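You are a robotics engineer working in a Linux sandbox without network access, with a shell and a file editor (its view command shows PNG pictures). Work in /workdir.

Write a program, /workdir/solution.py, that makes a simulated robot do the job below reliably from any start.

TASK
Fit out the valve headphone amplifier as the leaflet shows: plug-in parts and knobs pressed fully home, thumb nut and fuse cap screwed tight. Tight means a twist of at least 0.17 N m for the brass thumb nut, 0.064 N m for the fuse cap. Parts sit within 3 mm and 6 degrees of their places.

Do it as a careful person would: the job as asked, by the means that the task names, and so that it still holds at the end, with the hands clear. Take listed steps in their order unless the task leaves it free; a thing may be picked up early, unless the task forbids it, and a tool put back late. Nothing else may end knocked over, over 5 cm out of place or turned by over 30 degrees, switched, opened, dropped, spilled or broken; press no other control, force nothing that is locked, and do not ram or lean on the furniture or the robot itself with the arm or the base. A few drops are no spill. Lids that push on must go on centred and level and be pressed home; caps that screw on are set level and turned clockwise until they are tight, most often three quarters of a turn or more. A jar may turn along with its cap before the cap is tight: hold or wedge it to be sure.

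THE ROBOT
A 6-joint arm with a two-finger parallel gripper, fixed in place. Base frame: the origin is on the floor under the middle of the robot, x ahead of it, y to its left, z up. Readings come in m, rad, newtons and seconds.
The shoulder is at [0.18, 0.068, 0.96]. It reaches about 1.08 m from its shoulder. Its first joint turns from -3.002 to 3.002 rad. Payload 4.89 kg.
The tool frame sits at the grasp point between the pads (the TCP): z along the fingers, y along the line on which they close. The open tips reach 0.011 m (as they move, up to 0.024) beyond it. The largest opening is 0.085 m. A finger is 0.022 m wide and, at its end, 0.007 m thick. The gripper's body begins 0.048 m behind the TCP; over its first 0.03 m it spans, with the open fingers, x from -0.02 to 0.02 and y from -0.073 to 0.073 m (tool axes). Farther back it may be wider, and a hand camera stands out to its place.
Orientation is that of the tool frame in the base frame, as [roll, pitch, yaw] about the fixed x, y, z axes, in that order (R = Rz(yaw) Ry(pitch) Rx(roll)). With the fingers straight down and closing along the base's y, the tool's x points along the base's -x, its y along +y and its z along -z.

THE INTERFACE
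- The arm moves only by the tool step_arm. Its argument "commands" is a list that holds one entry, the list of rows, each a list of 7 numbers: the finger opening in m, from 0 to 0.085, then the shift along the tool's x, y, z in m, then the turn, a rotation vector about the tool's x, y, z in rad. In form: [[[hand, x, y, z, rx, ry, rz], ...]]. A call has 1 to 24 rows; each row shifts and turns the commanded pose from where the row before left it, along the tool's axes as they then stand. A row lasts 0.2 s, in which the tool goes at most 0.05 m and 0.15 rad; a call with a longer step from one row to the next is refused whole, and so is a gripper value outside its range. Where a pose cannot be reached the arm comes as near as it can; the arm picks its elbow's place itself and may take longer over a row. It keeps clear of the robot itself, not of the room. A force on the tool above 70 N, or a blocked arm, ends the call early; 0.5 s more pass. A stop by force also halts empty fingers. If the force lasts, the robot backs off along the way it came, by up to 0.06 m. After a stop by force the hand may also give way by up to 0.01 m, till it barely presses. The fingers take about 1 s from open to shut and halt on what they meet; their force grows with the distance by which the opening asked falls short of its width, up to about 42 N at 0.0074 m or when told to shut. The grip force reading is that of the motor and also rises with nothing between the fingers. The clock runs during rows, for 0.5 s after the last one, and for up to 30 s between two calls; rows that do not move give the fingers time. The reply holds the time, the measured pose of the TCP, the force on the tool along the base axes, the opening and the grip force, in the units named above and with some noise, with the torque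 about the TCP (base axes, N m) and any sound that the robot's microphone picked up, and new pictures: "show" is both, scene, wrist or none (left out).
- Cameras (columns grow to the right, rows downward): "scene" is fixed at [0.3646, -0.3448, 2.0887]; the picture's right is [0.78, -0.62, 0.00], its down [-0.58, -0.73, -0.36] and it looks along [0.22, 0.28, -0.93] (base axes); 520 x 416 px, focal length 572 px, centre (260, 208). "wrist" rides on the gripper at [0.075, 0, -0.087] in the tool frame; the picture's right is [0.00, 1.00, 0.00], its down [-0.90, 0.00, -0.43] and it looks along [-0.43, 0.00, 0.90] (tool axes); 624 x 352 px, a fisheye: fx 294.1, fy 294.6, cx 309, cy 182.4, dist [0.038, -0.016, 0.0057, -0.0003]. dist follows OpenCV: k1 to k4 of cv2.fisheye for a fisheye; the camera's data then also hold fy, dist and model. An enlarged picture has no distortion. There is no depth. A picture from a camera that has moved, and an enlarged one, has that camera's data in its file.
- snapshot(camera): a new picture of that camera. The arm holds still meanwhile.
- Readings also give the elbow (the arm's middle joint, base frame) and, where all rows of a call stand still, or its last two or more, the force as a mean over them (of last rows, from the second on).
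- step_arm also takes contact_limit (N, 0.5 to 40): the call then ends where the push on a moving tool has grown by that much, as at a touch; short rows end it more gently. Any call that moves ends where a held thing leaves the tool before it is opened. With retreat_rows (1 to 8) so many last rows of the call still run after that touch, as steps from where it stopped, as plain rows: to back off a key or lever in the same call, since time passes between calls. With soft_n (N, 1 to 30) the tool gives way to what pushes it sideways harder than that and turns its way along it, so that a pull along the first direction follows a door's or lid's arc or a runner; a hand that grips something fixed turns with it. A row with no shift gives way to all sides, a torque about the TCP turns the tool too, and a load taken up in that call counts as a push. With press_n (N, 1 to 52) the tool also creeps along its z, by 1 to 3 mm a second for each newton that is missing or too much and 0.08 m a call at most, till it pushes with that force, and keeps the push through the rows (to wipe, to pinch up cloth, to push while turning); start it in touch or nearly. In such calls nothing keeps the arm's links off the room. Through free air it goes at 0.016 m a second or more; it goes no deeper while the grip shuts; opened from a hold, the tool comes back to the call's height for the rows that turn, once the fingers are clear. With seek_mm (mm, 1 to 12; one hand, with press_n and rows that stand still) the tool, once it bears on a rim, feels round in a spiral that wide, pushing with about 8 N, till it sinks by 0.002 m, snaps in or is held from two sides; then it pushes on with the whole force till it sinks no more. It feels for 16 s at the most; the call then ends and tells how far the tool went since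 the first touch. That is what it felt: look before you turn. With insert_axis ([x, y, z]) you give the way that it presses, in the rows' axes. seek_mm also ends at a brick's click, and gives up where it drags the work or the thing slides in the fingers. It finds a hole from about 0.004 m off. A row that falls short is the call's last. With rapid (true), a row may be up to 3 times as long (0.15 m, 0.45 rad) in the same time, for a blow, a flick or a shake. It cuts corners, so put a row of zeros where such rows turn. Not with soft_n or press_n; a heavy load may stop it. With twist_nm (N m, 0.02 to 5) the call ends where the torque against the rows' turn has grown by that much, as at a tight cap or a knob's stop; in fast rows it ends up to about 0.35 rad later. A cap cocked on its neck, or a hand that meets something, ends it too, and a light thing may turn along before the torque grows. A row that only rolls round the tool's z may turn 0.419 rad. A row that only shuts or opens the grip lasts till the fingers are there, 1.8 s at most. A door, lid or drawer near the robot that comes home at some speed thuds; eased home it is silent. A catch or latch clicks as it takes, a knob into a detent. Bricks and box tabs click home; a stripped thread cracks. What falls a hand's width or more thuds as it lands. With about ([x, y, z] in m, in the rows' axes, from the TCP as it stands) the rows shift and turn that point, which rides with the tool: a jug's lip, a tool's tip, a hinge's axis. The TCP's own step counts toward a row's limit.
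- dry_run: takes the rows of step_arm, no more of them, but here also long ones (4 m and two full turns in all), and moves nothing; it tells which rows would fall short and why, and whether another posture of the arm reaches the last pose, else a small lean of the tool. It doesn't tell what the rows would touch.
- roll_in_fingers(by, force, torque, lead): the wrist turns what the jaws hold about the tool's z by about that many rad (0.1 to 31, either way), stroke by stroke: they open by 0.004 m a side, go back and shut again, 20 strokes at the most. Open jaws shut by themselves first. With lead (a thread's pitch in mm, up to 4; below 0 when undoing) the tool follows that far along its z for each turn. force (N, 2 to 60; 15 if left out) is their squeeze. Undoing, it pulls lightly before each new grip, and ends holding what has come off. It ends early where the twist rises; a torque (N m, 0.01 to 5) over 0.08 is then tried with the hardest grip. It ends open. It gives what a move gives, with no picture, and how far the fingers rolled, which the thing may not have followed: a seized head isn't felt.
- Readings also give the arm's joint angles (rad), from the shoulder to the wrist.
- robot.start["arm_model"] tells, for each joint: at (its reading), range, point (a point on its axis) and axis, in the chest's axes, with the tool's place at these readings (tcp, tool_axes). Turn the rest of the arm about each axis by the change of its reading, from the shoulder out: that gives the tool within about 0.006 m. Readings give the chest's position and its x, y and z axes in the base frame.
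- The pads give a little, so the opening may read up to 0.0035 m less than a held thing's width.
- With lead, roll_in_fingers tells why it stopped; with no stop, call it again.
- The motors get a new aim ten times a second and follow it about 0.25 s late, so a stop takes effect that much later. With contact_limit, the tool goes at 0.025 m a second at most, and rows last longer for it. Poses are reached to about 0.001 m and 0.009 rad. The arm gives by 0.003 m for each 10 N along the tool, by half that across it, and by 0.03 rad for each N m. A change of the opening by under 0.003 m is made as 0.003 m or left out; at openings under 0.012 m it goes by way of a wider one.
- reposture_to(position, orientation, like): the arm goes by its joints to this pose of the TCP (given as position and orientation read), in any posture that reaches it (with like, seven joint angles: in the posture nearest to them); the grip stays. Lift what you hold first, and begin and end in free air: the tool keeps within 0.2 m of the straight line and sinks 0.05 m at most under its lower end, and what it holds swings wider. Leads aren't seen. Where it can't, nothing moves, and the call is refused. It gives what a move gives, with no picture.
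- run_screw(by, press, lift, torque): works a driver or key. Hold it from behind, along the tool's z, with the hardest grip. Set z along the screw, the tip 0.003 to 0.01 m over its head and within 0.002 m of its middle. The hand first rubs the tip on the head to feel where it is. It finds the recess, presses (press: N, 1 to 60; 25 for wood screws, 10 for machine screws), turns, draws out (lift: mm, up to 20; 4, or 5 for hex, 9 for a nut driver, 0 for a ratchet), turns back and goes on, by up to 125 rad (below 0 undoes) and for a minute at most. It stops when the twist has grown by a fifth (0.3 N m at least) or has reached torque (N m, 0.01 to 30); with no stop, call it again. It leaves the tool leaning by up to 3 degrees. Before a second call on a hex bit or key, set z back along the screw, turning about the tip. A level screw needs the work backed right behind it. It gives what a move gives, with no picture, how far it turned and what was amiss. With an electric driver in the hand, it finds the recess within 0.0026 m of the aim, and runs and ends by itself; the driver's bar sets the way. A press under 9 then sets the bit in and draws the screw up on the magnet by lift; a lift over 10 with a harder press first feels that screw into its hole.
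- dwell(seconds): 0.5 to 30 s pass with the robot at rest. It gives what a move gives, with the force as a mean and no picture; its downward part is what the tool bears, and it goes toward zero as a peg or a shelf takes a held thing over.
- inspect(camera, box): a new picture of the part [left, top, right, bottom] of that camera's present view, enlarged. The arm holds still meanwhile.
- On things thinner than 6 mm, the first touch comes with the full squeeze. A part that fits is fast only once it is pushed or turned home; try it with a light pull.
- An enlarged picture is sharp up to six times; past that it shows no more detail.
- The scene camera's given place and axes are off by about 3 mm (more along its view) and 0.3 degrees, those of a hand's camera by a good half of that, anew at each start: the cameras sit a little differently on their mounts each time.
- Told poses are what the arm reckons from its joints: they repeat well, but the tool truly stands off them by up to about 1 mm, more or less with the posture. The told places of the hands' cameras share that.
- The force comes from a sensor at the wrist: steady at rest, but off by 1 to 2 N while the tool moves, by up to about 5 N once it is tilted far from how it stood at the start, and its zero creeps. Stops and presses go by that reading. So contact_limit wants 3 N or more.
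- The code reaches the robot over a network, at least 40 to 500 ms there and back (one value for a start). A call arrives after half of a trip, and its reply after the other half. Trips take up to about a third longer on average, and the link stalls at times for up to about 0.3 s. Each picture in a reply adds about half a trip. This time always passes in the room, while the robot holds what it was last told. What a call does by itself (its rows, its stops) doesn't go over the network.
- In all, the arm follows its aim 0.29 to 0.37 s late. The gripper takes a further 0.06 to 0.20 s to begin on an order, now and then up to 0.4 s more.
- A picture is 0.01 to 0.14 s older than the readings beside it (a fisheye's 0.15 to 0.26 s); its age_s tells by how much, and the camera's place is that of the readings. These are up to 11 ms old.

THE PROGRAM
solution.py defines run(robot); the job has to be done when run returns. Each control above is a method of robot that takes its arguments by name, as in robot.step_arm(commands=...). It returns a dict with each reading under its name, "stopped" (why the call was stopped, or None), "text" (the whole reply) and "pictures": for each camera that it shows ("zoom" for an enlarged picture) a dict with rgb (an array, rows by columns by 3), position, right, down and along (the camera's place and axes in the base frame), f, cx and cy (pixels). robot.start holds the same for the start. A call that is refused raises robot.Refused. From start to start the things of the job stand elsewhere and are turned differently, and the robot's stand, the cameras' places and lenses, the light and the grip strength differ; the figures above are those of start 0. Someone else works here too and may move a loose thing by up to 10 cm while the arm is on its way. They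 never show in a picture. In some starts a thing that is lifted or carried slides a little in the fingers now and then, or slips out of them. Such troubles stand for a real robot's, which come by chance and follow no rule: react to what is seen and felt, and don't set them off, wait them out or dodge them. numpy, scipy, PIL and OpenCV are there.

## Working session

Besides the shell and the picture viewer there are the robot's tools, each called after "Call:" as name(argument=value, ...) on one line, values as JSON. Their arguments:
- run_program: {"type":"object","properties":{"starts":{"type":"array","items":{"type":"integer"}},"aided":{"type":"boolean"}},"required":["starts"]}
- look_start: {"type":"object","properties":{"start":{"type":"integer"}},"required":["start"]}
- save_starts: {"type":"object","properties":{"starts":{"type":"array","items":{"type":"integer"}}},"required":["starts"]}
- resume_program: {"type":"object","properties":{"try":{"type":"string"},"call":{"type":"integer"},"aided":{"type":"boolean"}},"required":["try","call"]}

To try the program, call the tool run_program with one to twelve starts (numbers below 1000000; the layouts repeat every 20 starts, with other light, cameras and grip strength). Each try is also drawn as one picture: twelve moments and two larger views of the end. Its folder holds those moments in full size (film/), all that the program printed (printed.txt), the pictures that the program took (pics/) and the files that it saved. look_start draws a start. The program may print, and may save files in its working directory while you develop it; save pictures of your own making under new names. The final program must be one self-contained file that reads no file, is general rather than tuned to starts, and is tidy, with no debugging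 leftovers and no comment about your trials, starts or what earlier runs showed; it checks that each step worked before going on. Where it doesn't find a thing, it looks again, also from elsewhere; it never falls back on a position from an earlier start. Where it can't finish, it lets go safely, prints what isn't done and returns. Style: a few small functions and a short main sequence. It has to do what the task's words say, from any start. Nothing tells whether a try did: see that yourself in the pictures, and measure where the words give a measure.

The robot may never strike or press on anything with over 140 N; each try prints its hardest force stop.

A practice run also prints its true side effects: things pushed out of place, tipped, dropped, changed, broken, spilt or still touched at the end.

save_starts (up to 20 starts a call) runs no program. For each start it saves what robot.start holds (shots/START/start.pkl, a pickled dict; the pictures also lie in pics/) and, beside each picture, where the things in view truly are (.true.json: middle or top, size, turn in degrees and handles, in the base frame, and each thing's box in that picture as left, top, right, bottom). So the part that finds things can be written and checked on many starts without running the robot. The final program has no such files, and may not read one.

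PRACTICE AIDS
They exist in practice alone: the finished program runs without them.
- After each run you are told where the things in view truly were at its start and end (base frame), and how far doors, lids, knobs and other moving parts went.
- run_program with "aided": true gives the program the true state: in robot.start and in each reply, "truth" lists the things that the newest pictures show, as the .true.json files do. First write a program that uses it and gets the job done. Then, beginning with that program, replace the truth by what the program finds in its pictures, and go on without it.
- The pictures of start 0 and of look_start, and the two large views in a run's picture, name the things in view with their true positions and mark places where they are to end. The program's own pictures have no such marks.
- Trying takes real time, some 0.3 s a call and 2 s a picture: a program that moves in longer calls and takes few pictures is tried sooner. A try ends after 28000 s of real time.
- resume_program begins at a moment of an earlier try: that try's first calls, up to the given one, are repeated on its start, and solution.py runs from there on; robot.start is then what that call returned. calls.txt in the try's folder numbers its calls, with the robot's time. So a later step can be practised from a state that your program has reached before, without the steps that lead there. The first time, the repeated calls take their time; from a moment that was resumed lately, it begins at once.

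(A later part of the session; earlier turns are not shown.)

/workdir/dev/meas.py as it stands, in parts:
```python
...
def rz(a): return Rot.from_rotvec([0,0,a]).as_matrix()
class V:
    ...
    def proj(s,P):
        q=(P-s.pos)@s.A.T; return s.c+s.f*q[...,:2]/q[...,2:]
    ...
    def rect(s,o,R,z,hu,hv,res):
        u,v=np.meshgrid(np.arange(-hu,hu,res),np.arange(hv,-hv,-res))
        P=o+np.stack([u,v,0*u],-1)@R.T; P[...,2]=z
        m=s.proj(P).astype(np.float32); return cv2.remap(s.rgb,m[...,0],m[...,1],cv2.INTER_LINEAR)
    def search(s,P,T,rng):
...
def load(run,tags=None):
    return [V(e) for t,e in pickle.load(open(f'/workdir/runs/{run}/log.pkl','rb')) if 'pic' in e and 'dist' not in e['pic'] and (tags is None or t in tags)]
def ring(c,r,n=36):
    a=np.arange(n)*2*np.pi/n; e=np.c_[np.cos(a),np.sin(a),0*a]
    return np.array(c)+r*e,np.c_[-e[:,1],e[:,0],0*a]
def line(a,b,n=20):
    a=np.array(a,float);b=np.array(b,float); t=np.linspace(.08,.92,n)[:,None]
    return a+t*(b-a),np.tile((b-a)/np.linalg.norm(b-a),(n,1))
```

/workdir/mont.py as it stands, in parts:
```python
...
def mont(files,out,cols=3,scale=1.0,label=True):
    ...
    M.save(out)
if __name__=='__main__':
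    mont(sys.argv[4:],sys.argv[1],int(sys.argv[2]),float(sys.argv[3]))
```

View /tmp/a.png

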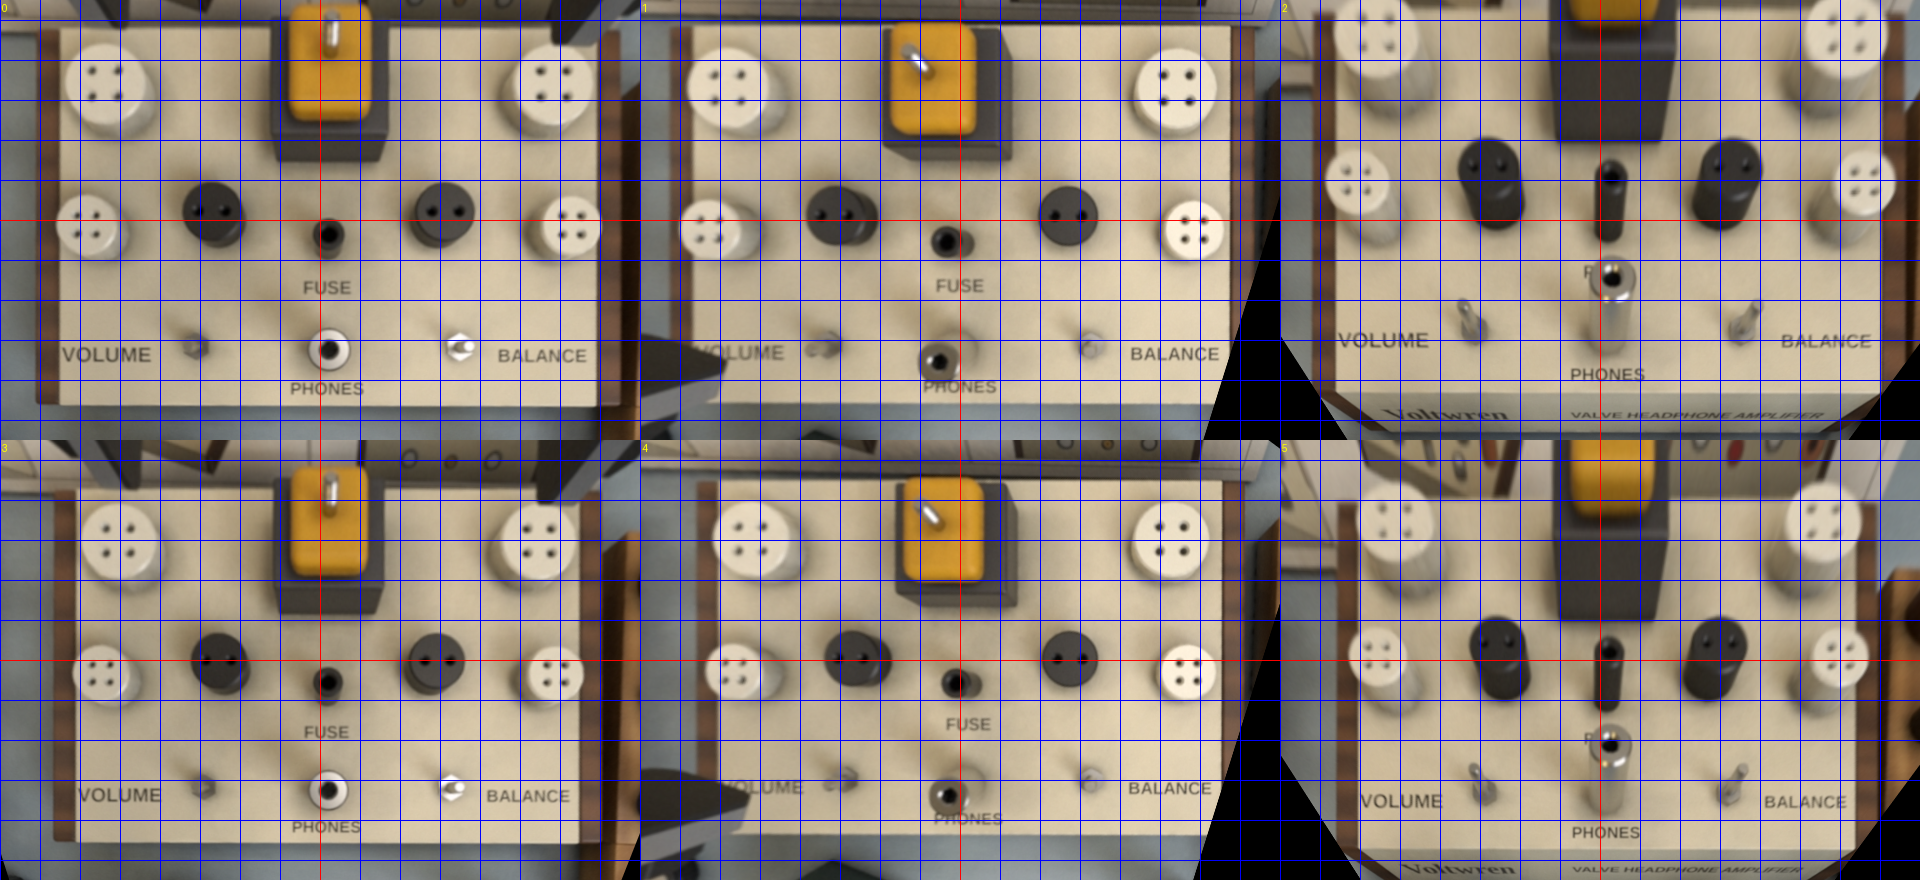

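```bash
cd /workdir; cat > dev/ba.py <<'EOF'
from meas import *
vs=load('005_start4',['all','part'])
G=dict(ox=766,oy=-8,oz=0,yaw=-88,hx=-3.5,hy=0,hz=0,rx=0,ry=0,rz=0, deck=787.7,W=130,D=90,
 lu=100,lv=58,lz=803,lr=18,lp=6,lq=6,lh=1.7,su=108,sv=-8,sz=803,sr=14,sp=4.5,sq=4.5,sh=1.7,cu=52,cv=0,cz=802,cr=13.5,cp=6,ch=2,fv=-12,fz=808,fr=7,jv=-62,jz=818,jr=9,jh=3.5,tv=58,tw=25,td=25)
fixed=['oz']
def model(g):
    E=[]
    for s in(-1,1):
        E.append(('deck',)+line([s*g['W'],-85,g['deck']],[s*g['W'],85,g['deck']],40))
        for k,n in(('l',4),('s',4),('c',2)):
            c=np.array([s*g[k+'u'],g[k+'v'],g[k+'z']])
            E.append((k+'far',)+ring(c,g[k+'r'],48)+(c,))
            for a,b in ([(1,1),(1,-1),(-1,1),(-1,-1)] if n==4 else [(1,0),(-1,0)]):
                cc=c+[a*g[k+'p'],b*g.get(k+'q',0),0]
                E.append(('hole',)+ring(cc,g[k+'h'],12)+(cc,))
    E.append(('deck',)+line([-125,-g['D'],g['deck']],[125,-g['D'],g['deck']],50))
    for k in 'fj':
        c=np.array([0,g[k+'v'],g[k+'z']]); E.append((k+'far',)+ring(c,g[k+'r'])+(c,))
    return E
def world(g,P,vec=False):
    P=P@rz(np.radians(g['yaw'])).T
    return P if vec else (P+[g['ox'],g['oy'],g['oz']])/1000
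def cal(g):
    for v in vs: v.cal(np.array([g[k] for k in('hx','hy','hz','rx','ry','rz')])/1000)
def flat(g):
    E=model(g); return world(g,np.vstack([e[1] for e in E])),world(g,np.vstack([e[2] for e in E]),True),E
def run(G,keys,mm):
    cal(G); P,T,E=flat(G); obs=[]
    for v in vs:
        vis=[]
        for e in E:
            if e[0].endswith('far'):
                c=world(G,e[3]); d=c-v.pos; d[2]=0; r=world(G,e[1])-c
                vis.append(r@d/np.linalg.norm(r,axis=1)/np.linalg.norm(d)>-0.1)
            elif e[0]=='hole':
                d=world(G,e[3])-v.pos; vis.append(np.full(len(e[1]),np.hypot(d[0],d[1])<-0.35*d[2]))
            else: vis.append(np.ones(len(e[1]),bool))
        rng=max(2,int(mm/1000*v.f/0.24))
        q,n,ok,m=v.search(P,T,rng); ok&=np.concatenate(vis)&((P-v.pos)@v.A[2]>0.05)
        obs.append((q,n,ok))
    def res(x):
        g=dict(G,**dict(zip(keys,x))); cal(g); P,_,_=flat(g)
        return np.concatenate([((v.proj(P[ok])-q[ok])*n[ok]).sum(1)/v.f*240 for v,(q,n,ok) in zip(vs,obs)])
    r=least_squares(res,[G[k] for k in keys],loss='cauchy',f_scale=mm/5,diff_step=None,x_scale=1.0,max_nfev=12)
    G.update(zip(keys,r.x)); print(mm,len(r.fun),np.median(abs(r.fun))); return obs
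pose=['ox','oy','yaw','hx','hy','hz','rx','ry','rz','deck','lz','sz','cz','fz','jz']
run(G,pose,5); run(G,pose+['lu','lv','su','sv','cu','cv','fv','jv'],4)
allk=[k for k in G if k not in fixed+['tv','tw','td']]
for mm in(3,2,1.5,1,0.8): obs=run(G,allk,mm)
print({k:round(v,2) for k,v in G.items()})
pickle.dump(G,open('/tmp/G.pkl','wb'))
cal(G);P,T,E=flat(G); ims=[]
for k in(0,1,2,4,6,16,17,19,21,33,34,36):
    v=vs[k]; im=v.rgb.copy()
    for p,o in zip(v.proj(P),obs[k][2]):
        if abs(p).max()<2000: cv2.circle(im,tuple((p*16).round().astype(int).tolist()),12,(255,0,0) if o else (0,120,255),-1,cv2.LINE_AA,4)
    ims.append(im)
mont(ims,'/tmp/a.png',4,0.8)
EOF
cd dev; time python3 ba.py
```

```text
5 3234 1.2126485390100683
4 4192 0.31507391128841133
3 5312 0.16331204477077632
2 5333 0.1343734479576875
1.5 4468 0.11069896114108757
1 3891 0.10003850370152986
0.8 3751 0.09460258037897219
{'ox': np.float64(-1190.94), 'oy': np.float64(-74.76), 'oz': 0, 'yaw': np.float64(-88.09), 'hx': np.float64(1.92), 'hy': np.float64(6.06), 'hz': np.float64(-31.41), 'rx': np.float64(1.02), 'ry': np.float64(-1.94), 'rz': np.float64(0.01), 'deck': np.float64(789.92), 'W': np.float64(59.24), 'D': np.float64(-1855.75), 'lu': np.float64(113.87), 'lv': np.float64(2020.87), 'lz': np.float64(807.49), 'lr': np.float64(20.18), 'lp': np.float64(6.58), 'lq': np.float64(6.61), 'lh': np.float64(1.81), 'su': np.float64(122.93), 'sv': np.float64(1949.03), 'sz': np.float64(807.66), 'sr': np.float64(14.9), 'sp': np.float64(4.8), 'sq': np.float64(4.78), 'sh': np.float64(1.41), 'cu': np.float64(59.24), 'cv': np.float64(1956.05), 'cz': np.float64(806.59), 'cr': np.float64(15.25), 'cp': np.float64(6.83), 'ch': np.float64(1.88), 'fv': np.float64(1942.39), 'fz': np.float64(814.84), 'fr': np.float64(7.82), 'jv':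 np.float64(1887.0), 'jz': np.float64(817.81), 'jr': np.float64(9.24), 'jh': np.float64(7138.86), 'tv': 58, 'tw': 25, 'td': 25}
real	0m9.963s
user	0m14.437s
sys	0m0.362s
```

View /tmp/a.png

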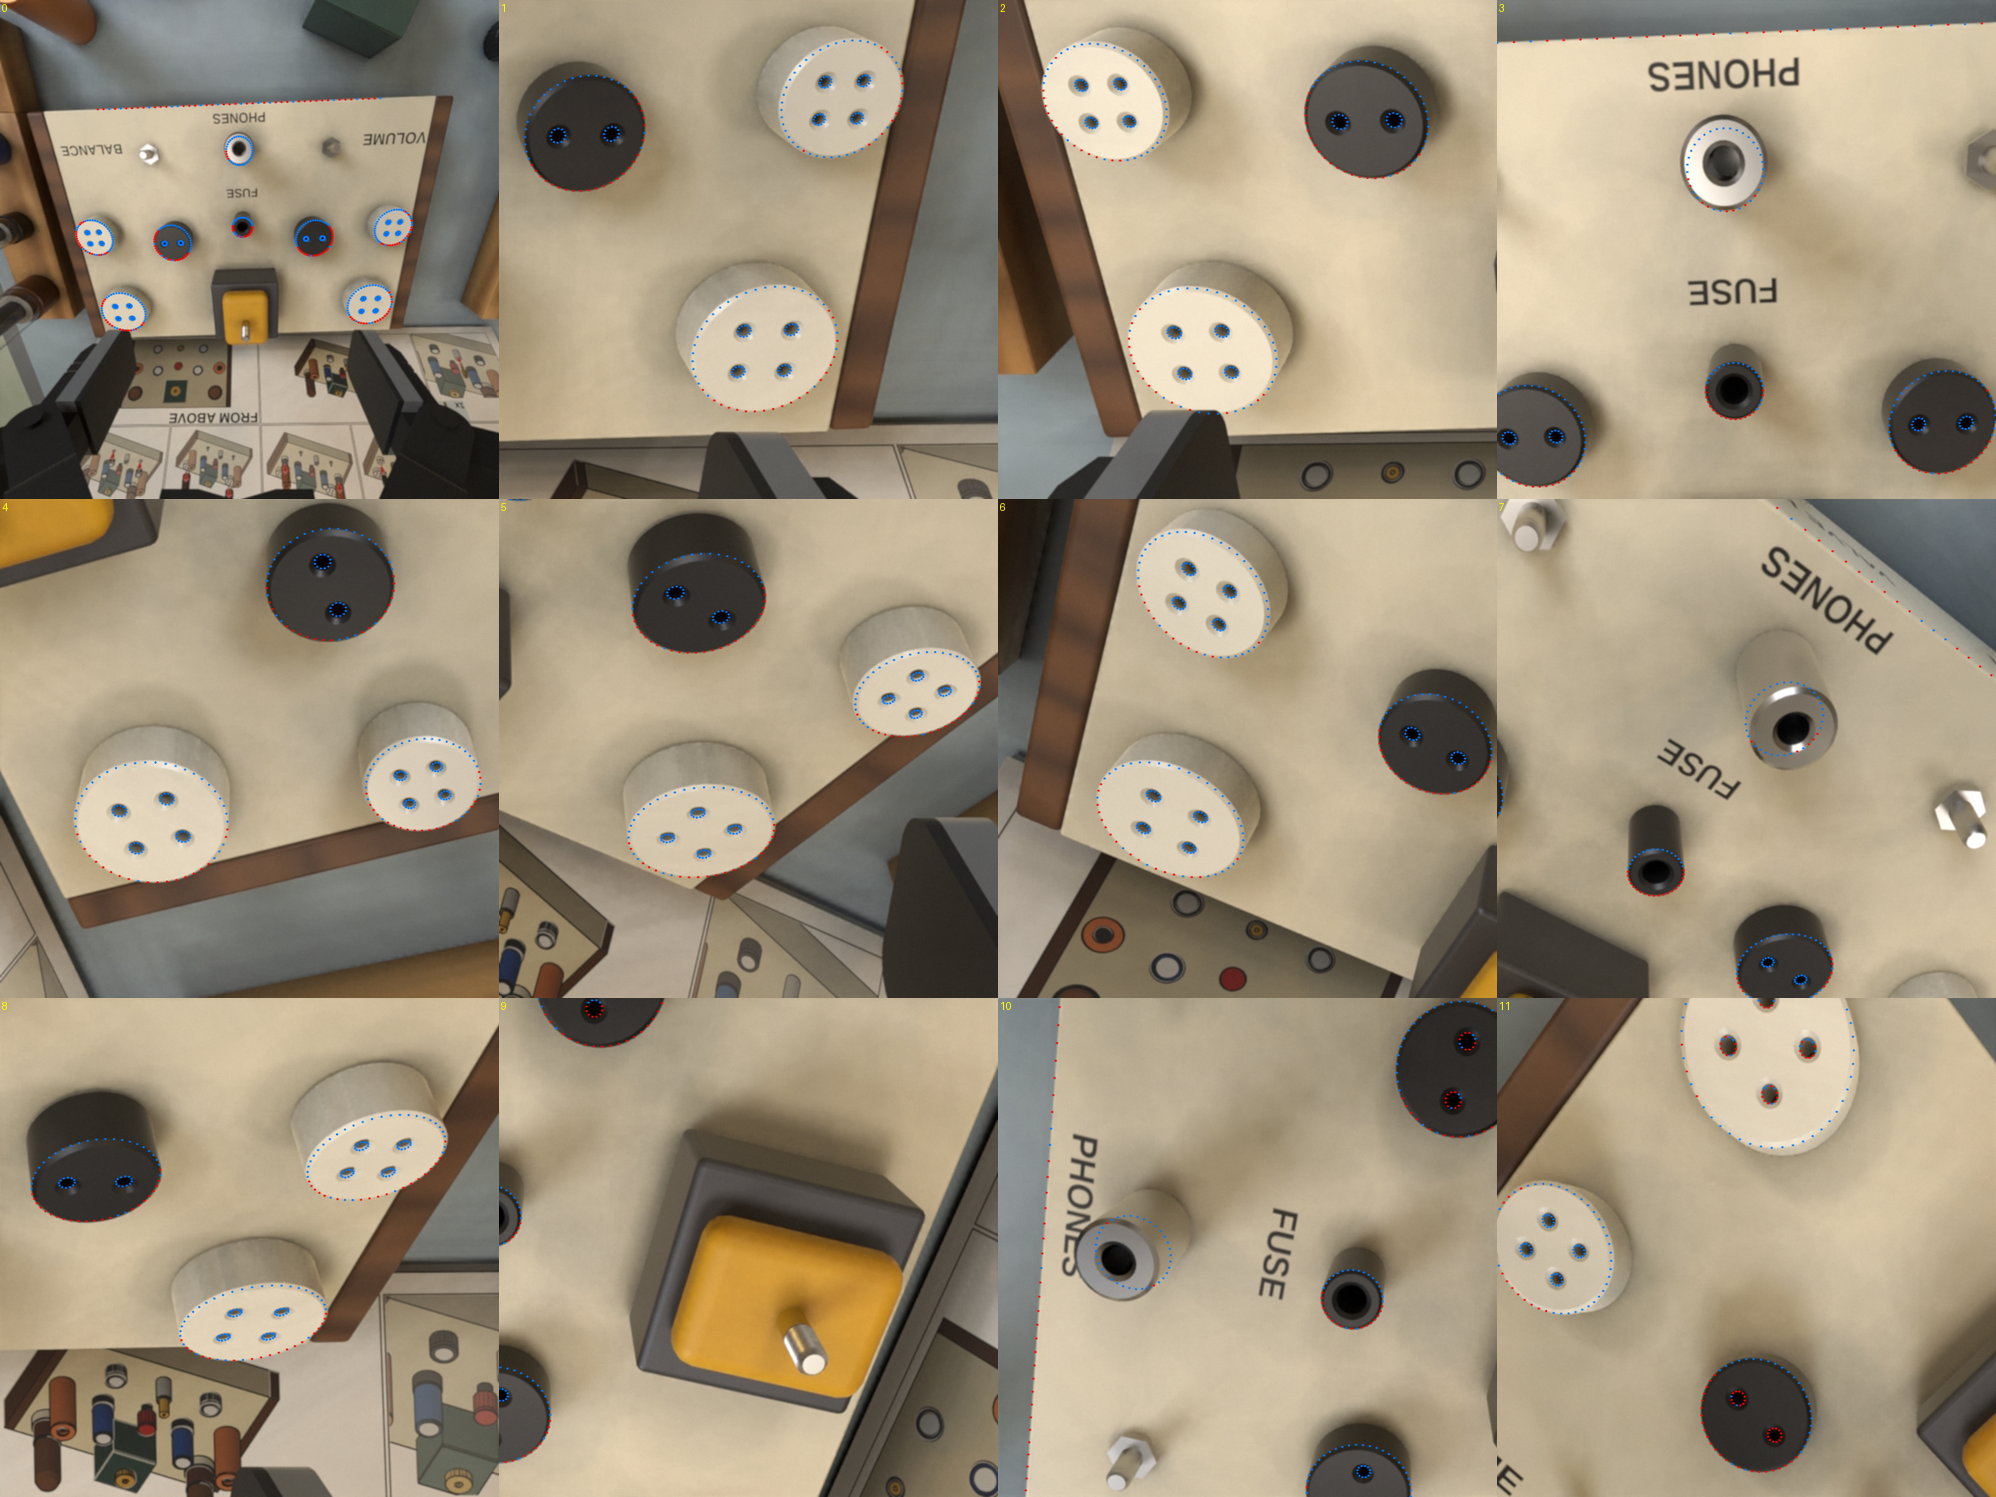

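```bash
cd /workdir/dev; python3 - <<'EOF'
s=open('ba.py').read()
s=s.replace("vs=load('005_start4',['all','part'])","vs=load('005_start4',['all','part'])+[v for v in load('004_start4') if v.f>400]")
s=s.replace("fixed=['oz']","fixed=['oz','D','jh']").replace("jz=818","jz=824").replace("hx=-3.5","hx=-2")
s=s.replace("for v,(q,n,ok) in zip(vs,obs)])","for v,(q,n,ok) in zip(vs,obs)]+[np.array([g[k] for k in('hx','hy','hz','rx','ry','rz')])*0.03])")
open('ba.py','w').write(s)
EOF
time python3 ba.py | sed 's/np.float64//g'
```

```text
5 5609 0.8913544567522222
4 7634 0.2711743213535451
3 8260 0.1610873629311151
2 8190 0.14598696553117102
1.5 7575 0.12650948358153682
1 6924 0.10856297924336752
0.8 6595 0.10512936122931067
{'ox': (766.25), 'oy': (-9.41), 'oz': 0, 'yaw': (-88.02), 'hx': (1.58), 'hy': (1.06), 'hz': (1.34), 'rx': (0.26), 'ry': (-2.78), 'rz': (0.98), 'deck': (789.84), 'W': (128.26), 'D': 90, 'lu': (100.08), 'lv': (55.06), 'lz': (805.19), 'lr': (17.69), 'lp': (5.81), 'lq': (5.82), 'lh': (1.58), 'su': (107.99), 'sv': (-8.03), 'sz': (805.19), 'sr': (13.19), 'sp': (4.2), 'sq': (4.21), 'sh': (1.19), 'cu': (52.01), 'cv': (-1.88), 'cz': (804.43), 'cr': (13.39), 'cp': (6.0), 'ch': (1.59), 'fv': (-13.88), 'fz': (811.71), 'fr': (6.87), 'jv': (-64.34), 'jz': (822.52), 'jr': (8.36), 'jh': 3.5, 'tv': 58, 'tw': 25, 'td': 25}
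real	0m11.050s
user	0m15.782s
sys	0m0.366s
```

```bash
cd /workdir/dev; cat > side.py <<'EOF'
from meas import *
G=pickle.load(open('/tmp/G.pkl','rb')); H=np.array([G[k] for k in('hx','hy','hz','rx','ry','rz')])/1000
o=np.array([G['ox'],G['oy'],0])/1000; Rc=rz(np.radians(G['yaw']))
def elev(v,xy,z0,z1,hw,res,tick=5):
    """picture laid on the upright plane through xy that faces the camera"""
    d=np.r_[xy,0]-v.pos; d[2]=0; d/=np.linalg.norm(d); e=np.array([d[1],-d[0],0])
    u,z=np.meshgrid(np.arange(-hw,hw,res),np.arange(z1,z0,-res))
    P=np.r_[xy,0]+u[...,None]*e/1000; P[...,2]=z/1000
    m=v.proj(P).astype(np.float32); im=cv2.remap(v.rgb,m[...,0],m[...,1],cv2.INTER_CUBIC)
    im=(255*(im/255.)**0.7).astype(np.uint8); ov=im.copy()
    for g in range(int(np.ceil(z0/tick))*tick,int(z1),tick):
        y=int(round((z1-g)/res)); cv2.line(ov,(0,y),(im.shape[1],y),(0,0,255),1); cv2.putText(im,str(g),(0,y-1),0,0.35,(255,255,0),1); cv2.putText(ov,str(g),(0,y-1),0,0.35,(255,255,0),1)
    for g in range(-100,100,tick):
        x=int(round((hw+g)/res)); cv2.line(ov,(x,0),(x,im.shape[0]),(0,0,255) if g else (255,0,0),1)
    return cv2.addWeighted(im,0.6,ov,0.4,0)
if __name__=='__main__':
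    vs=load('005_start4',['all','part'])
    for v in vs: v.cal(H)
    ims=[]
    for uv,ks,z0,z1 in [((0,0.055),[23,18,28],800,865),((0.062,-0.062),[19,29,9],780,815),((0,-0.064),[24,19,29],780,835),((0,-0.014),[24,19,29],780,835)]:
        for k in ks: ims.append(elev(vs[k],(o+Rc@np.r_[uv,0])[:2],z0,z1,22,0.14))
    mont(ims,'/tmp/a.png',6)
    ims=[]
    for z,ks in[(0.820,(3,8,33,38)),(0.854,(3,8,33,38))]:
      for k in ks:
        im=vs[k].rect(o+Rc@[0,0.055,0],Rc,z,0.035,0.035,0.00015); ov=im.copy()
        for g in range(-35,36,5):
            x=int(round((35+g)/.15)); cv2.line(ov,(x,0),(x,500),(0,0,255) if g else (255,0,0),1); cv2.line(ov,(0,x),(500,x),(0,0,255) if g else (255,0,0),1)
        ims.append(cv2.addWeighted(im,0.6,ov,0.4,0))
    mont(ims,'/tmp/b.png',4)
EOF
python3 side.py
```

```text
(no output)
```

View /tmp/a.png

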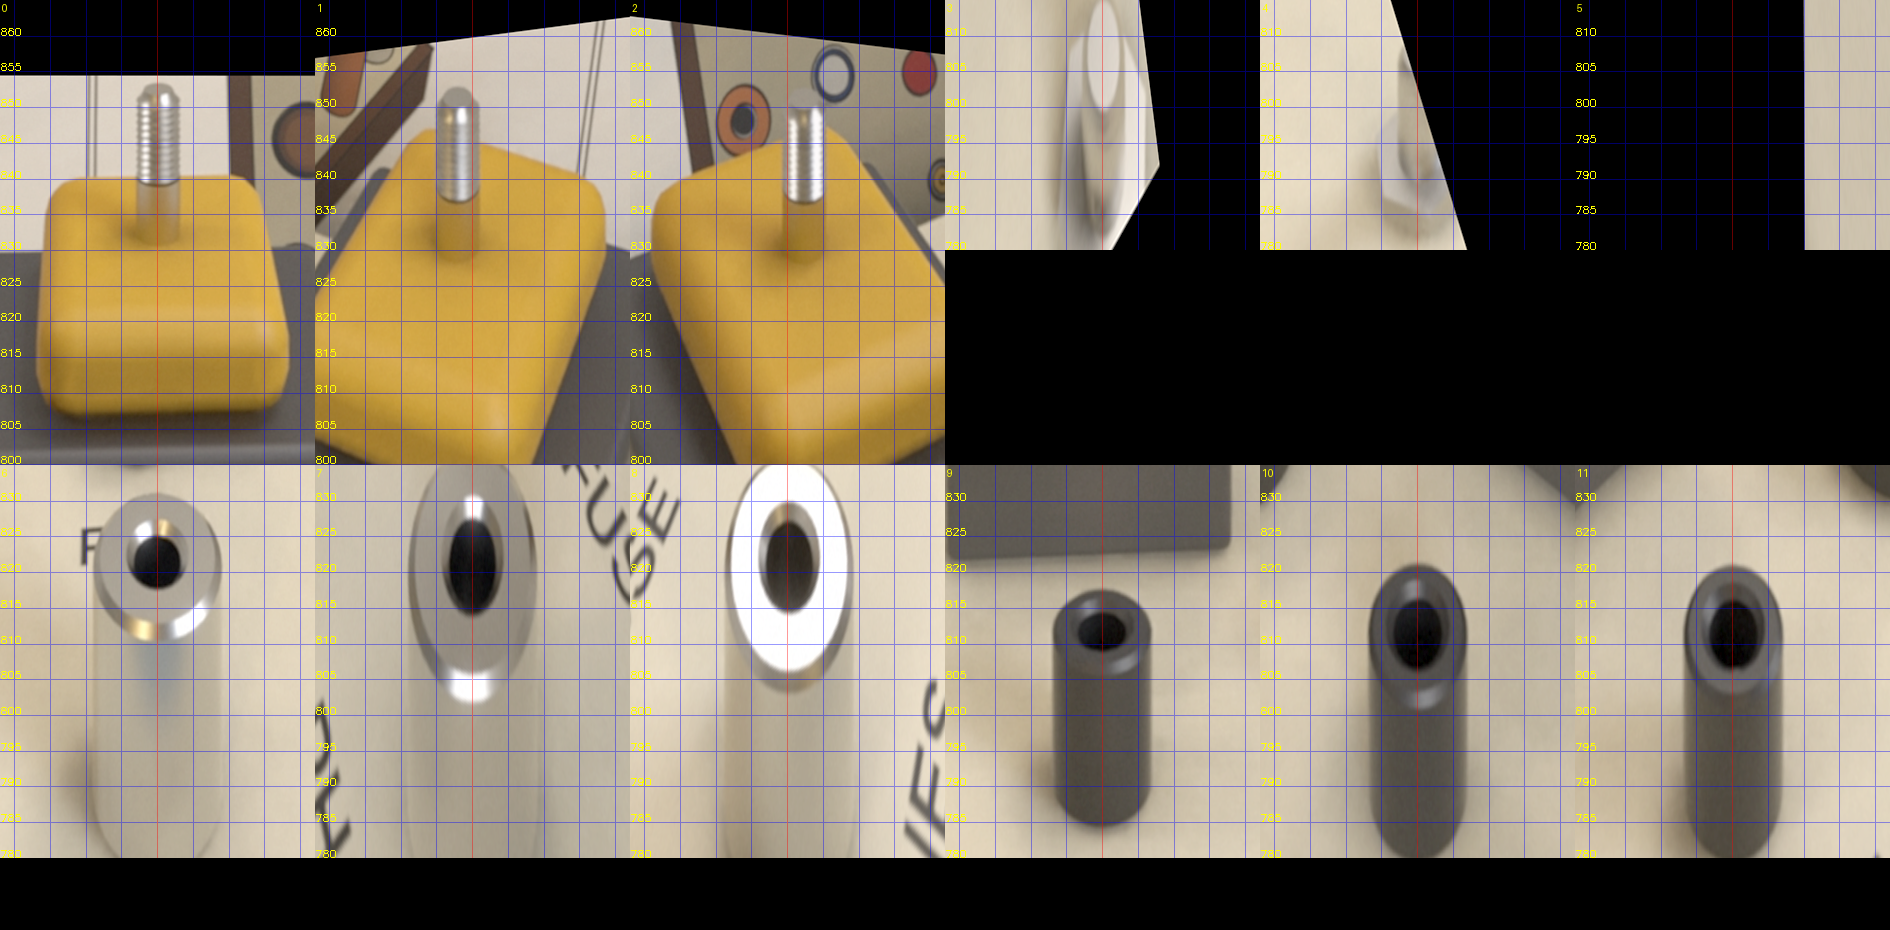

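View /tmp/b.png

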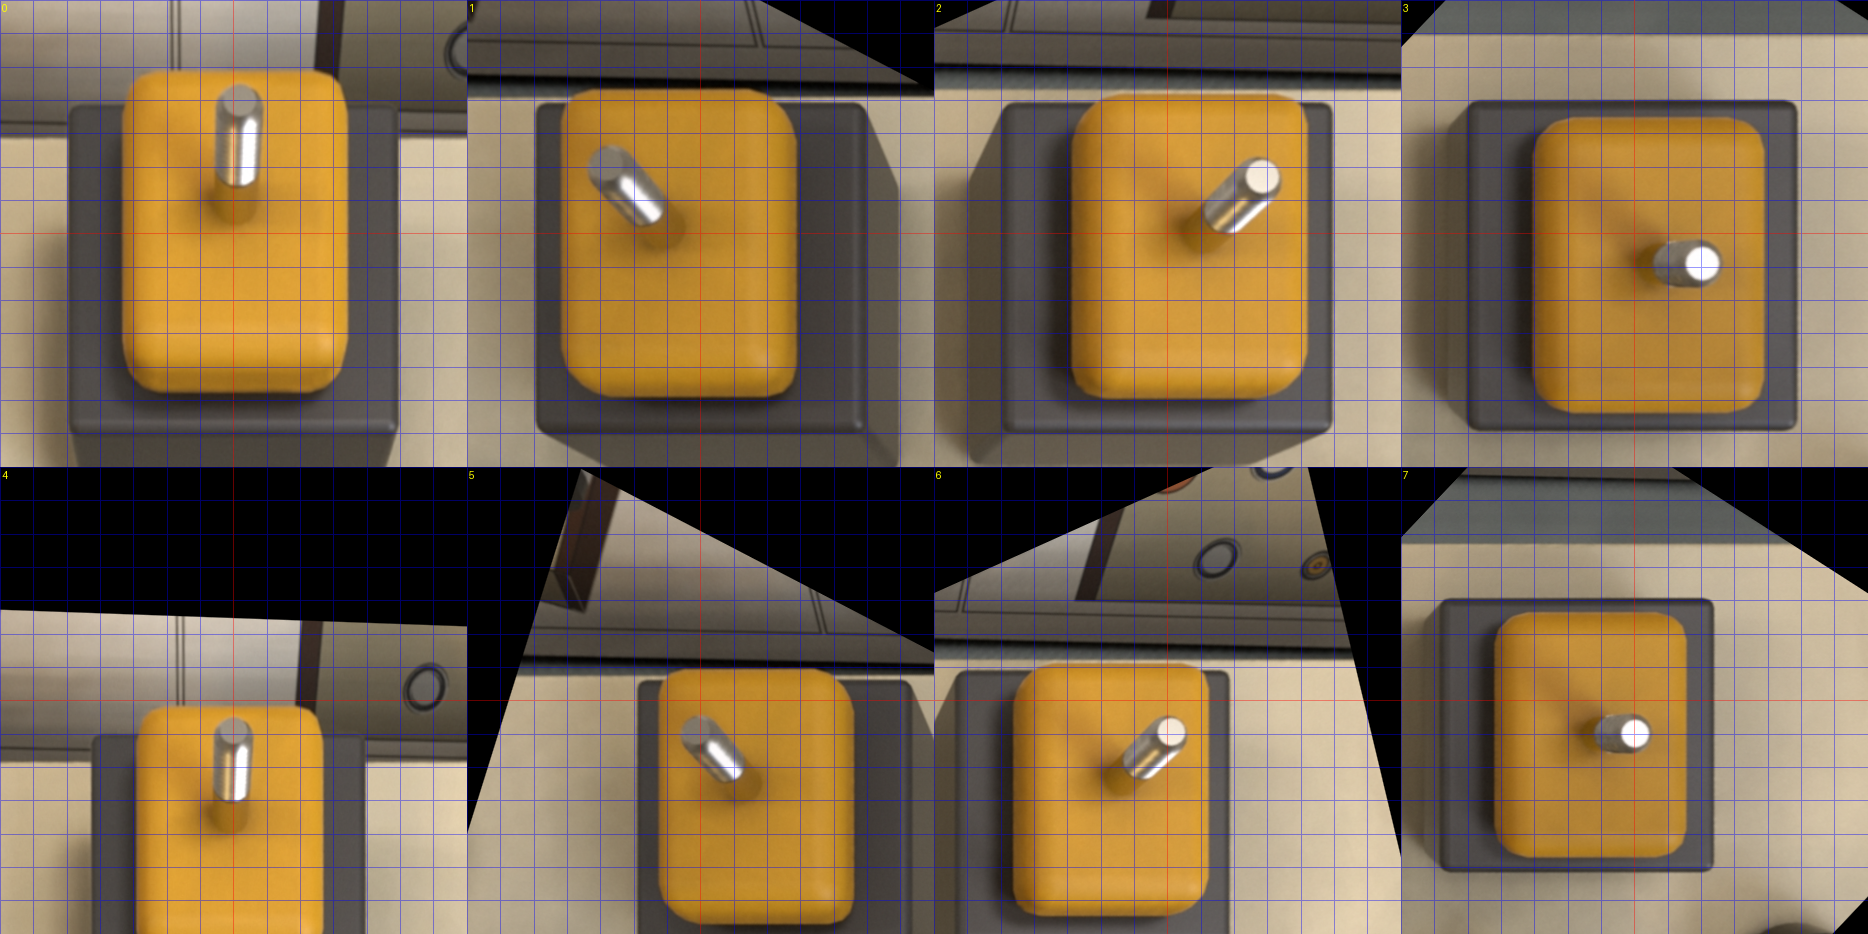

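```bash
cd /workdir/dev; cat > /tmp/s2.py <<'EOF'
import sys; sys.path.insert(0,'/workdir/dev')
from side import *
vs=load('005_start4',['all','part'])+[v for v in load('004_start4') if v.f>400]
for v in vs: v.cal(H)
def grid(im,h,res,t=5):
    ov=im.copy()
    for g in range(-h,h+1,t):
        x=int(round((h+g)/res)); cv2.line(ov,(x,0),(x,900),(0,0,255) if g else (255,0,0),1); cv2.line(ov,(0,x),(900,x),(0,0,255) if g else (255,0,0),1)
    return cv2.addWeighted(im,0.7,ov,0.3,0)
ims=[]
for s in(1,-1):
  P=o+Rc@[s*0.062,-0.062,0.80]
  ks=[k for k,v in enumerate(vs) if (v.proj(P)>20).all() and (v.proj(P)<600).all()]
  ks=sorted(ks,key=lambda k:-vs[k].f/np.linalg.norm(vs[k].pos-P))[:7]
  for z in(0.793,0.805):
    for k in ks: ims.append(grid(vs[k].rect(o+Rc@[s*0.062,-0.062,0],Rc,z,0.015,0.015,0.00011),15,0.11))
mont(ims,'/tmp/a.png',7)
ims=[]
for name,P,z0,z1 in [('lv',[0.82,0.24],755,880),('sv',[0.76,0.24],755,840),('cap',[0.702,0.24],755,835),('fuse',[0.645,0.24],755,805),('jack',[0.645,-0.19],755,805),('screen',[0.619,-0.129],725,830),('knob',[0.584,-0.069],725,770),('nut',[0.553,-0.127],725,770),('fcap',[0.801,-0.285],725,775)]:
    w=load('005_start4',[name])[1]; w.cal(H); ims.append(elev(w,np.array(P)+[0,-0.001],z0,z1,21,0.13))
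mont(ims,'/tmp/b.png',6)
EOF
python3 /tmp/s2.py
```

```text
(no output)
```

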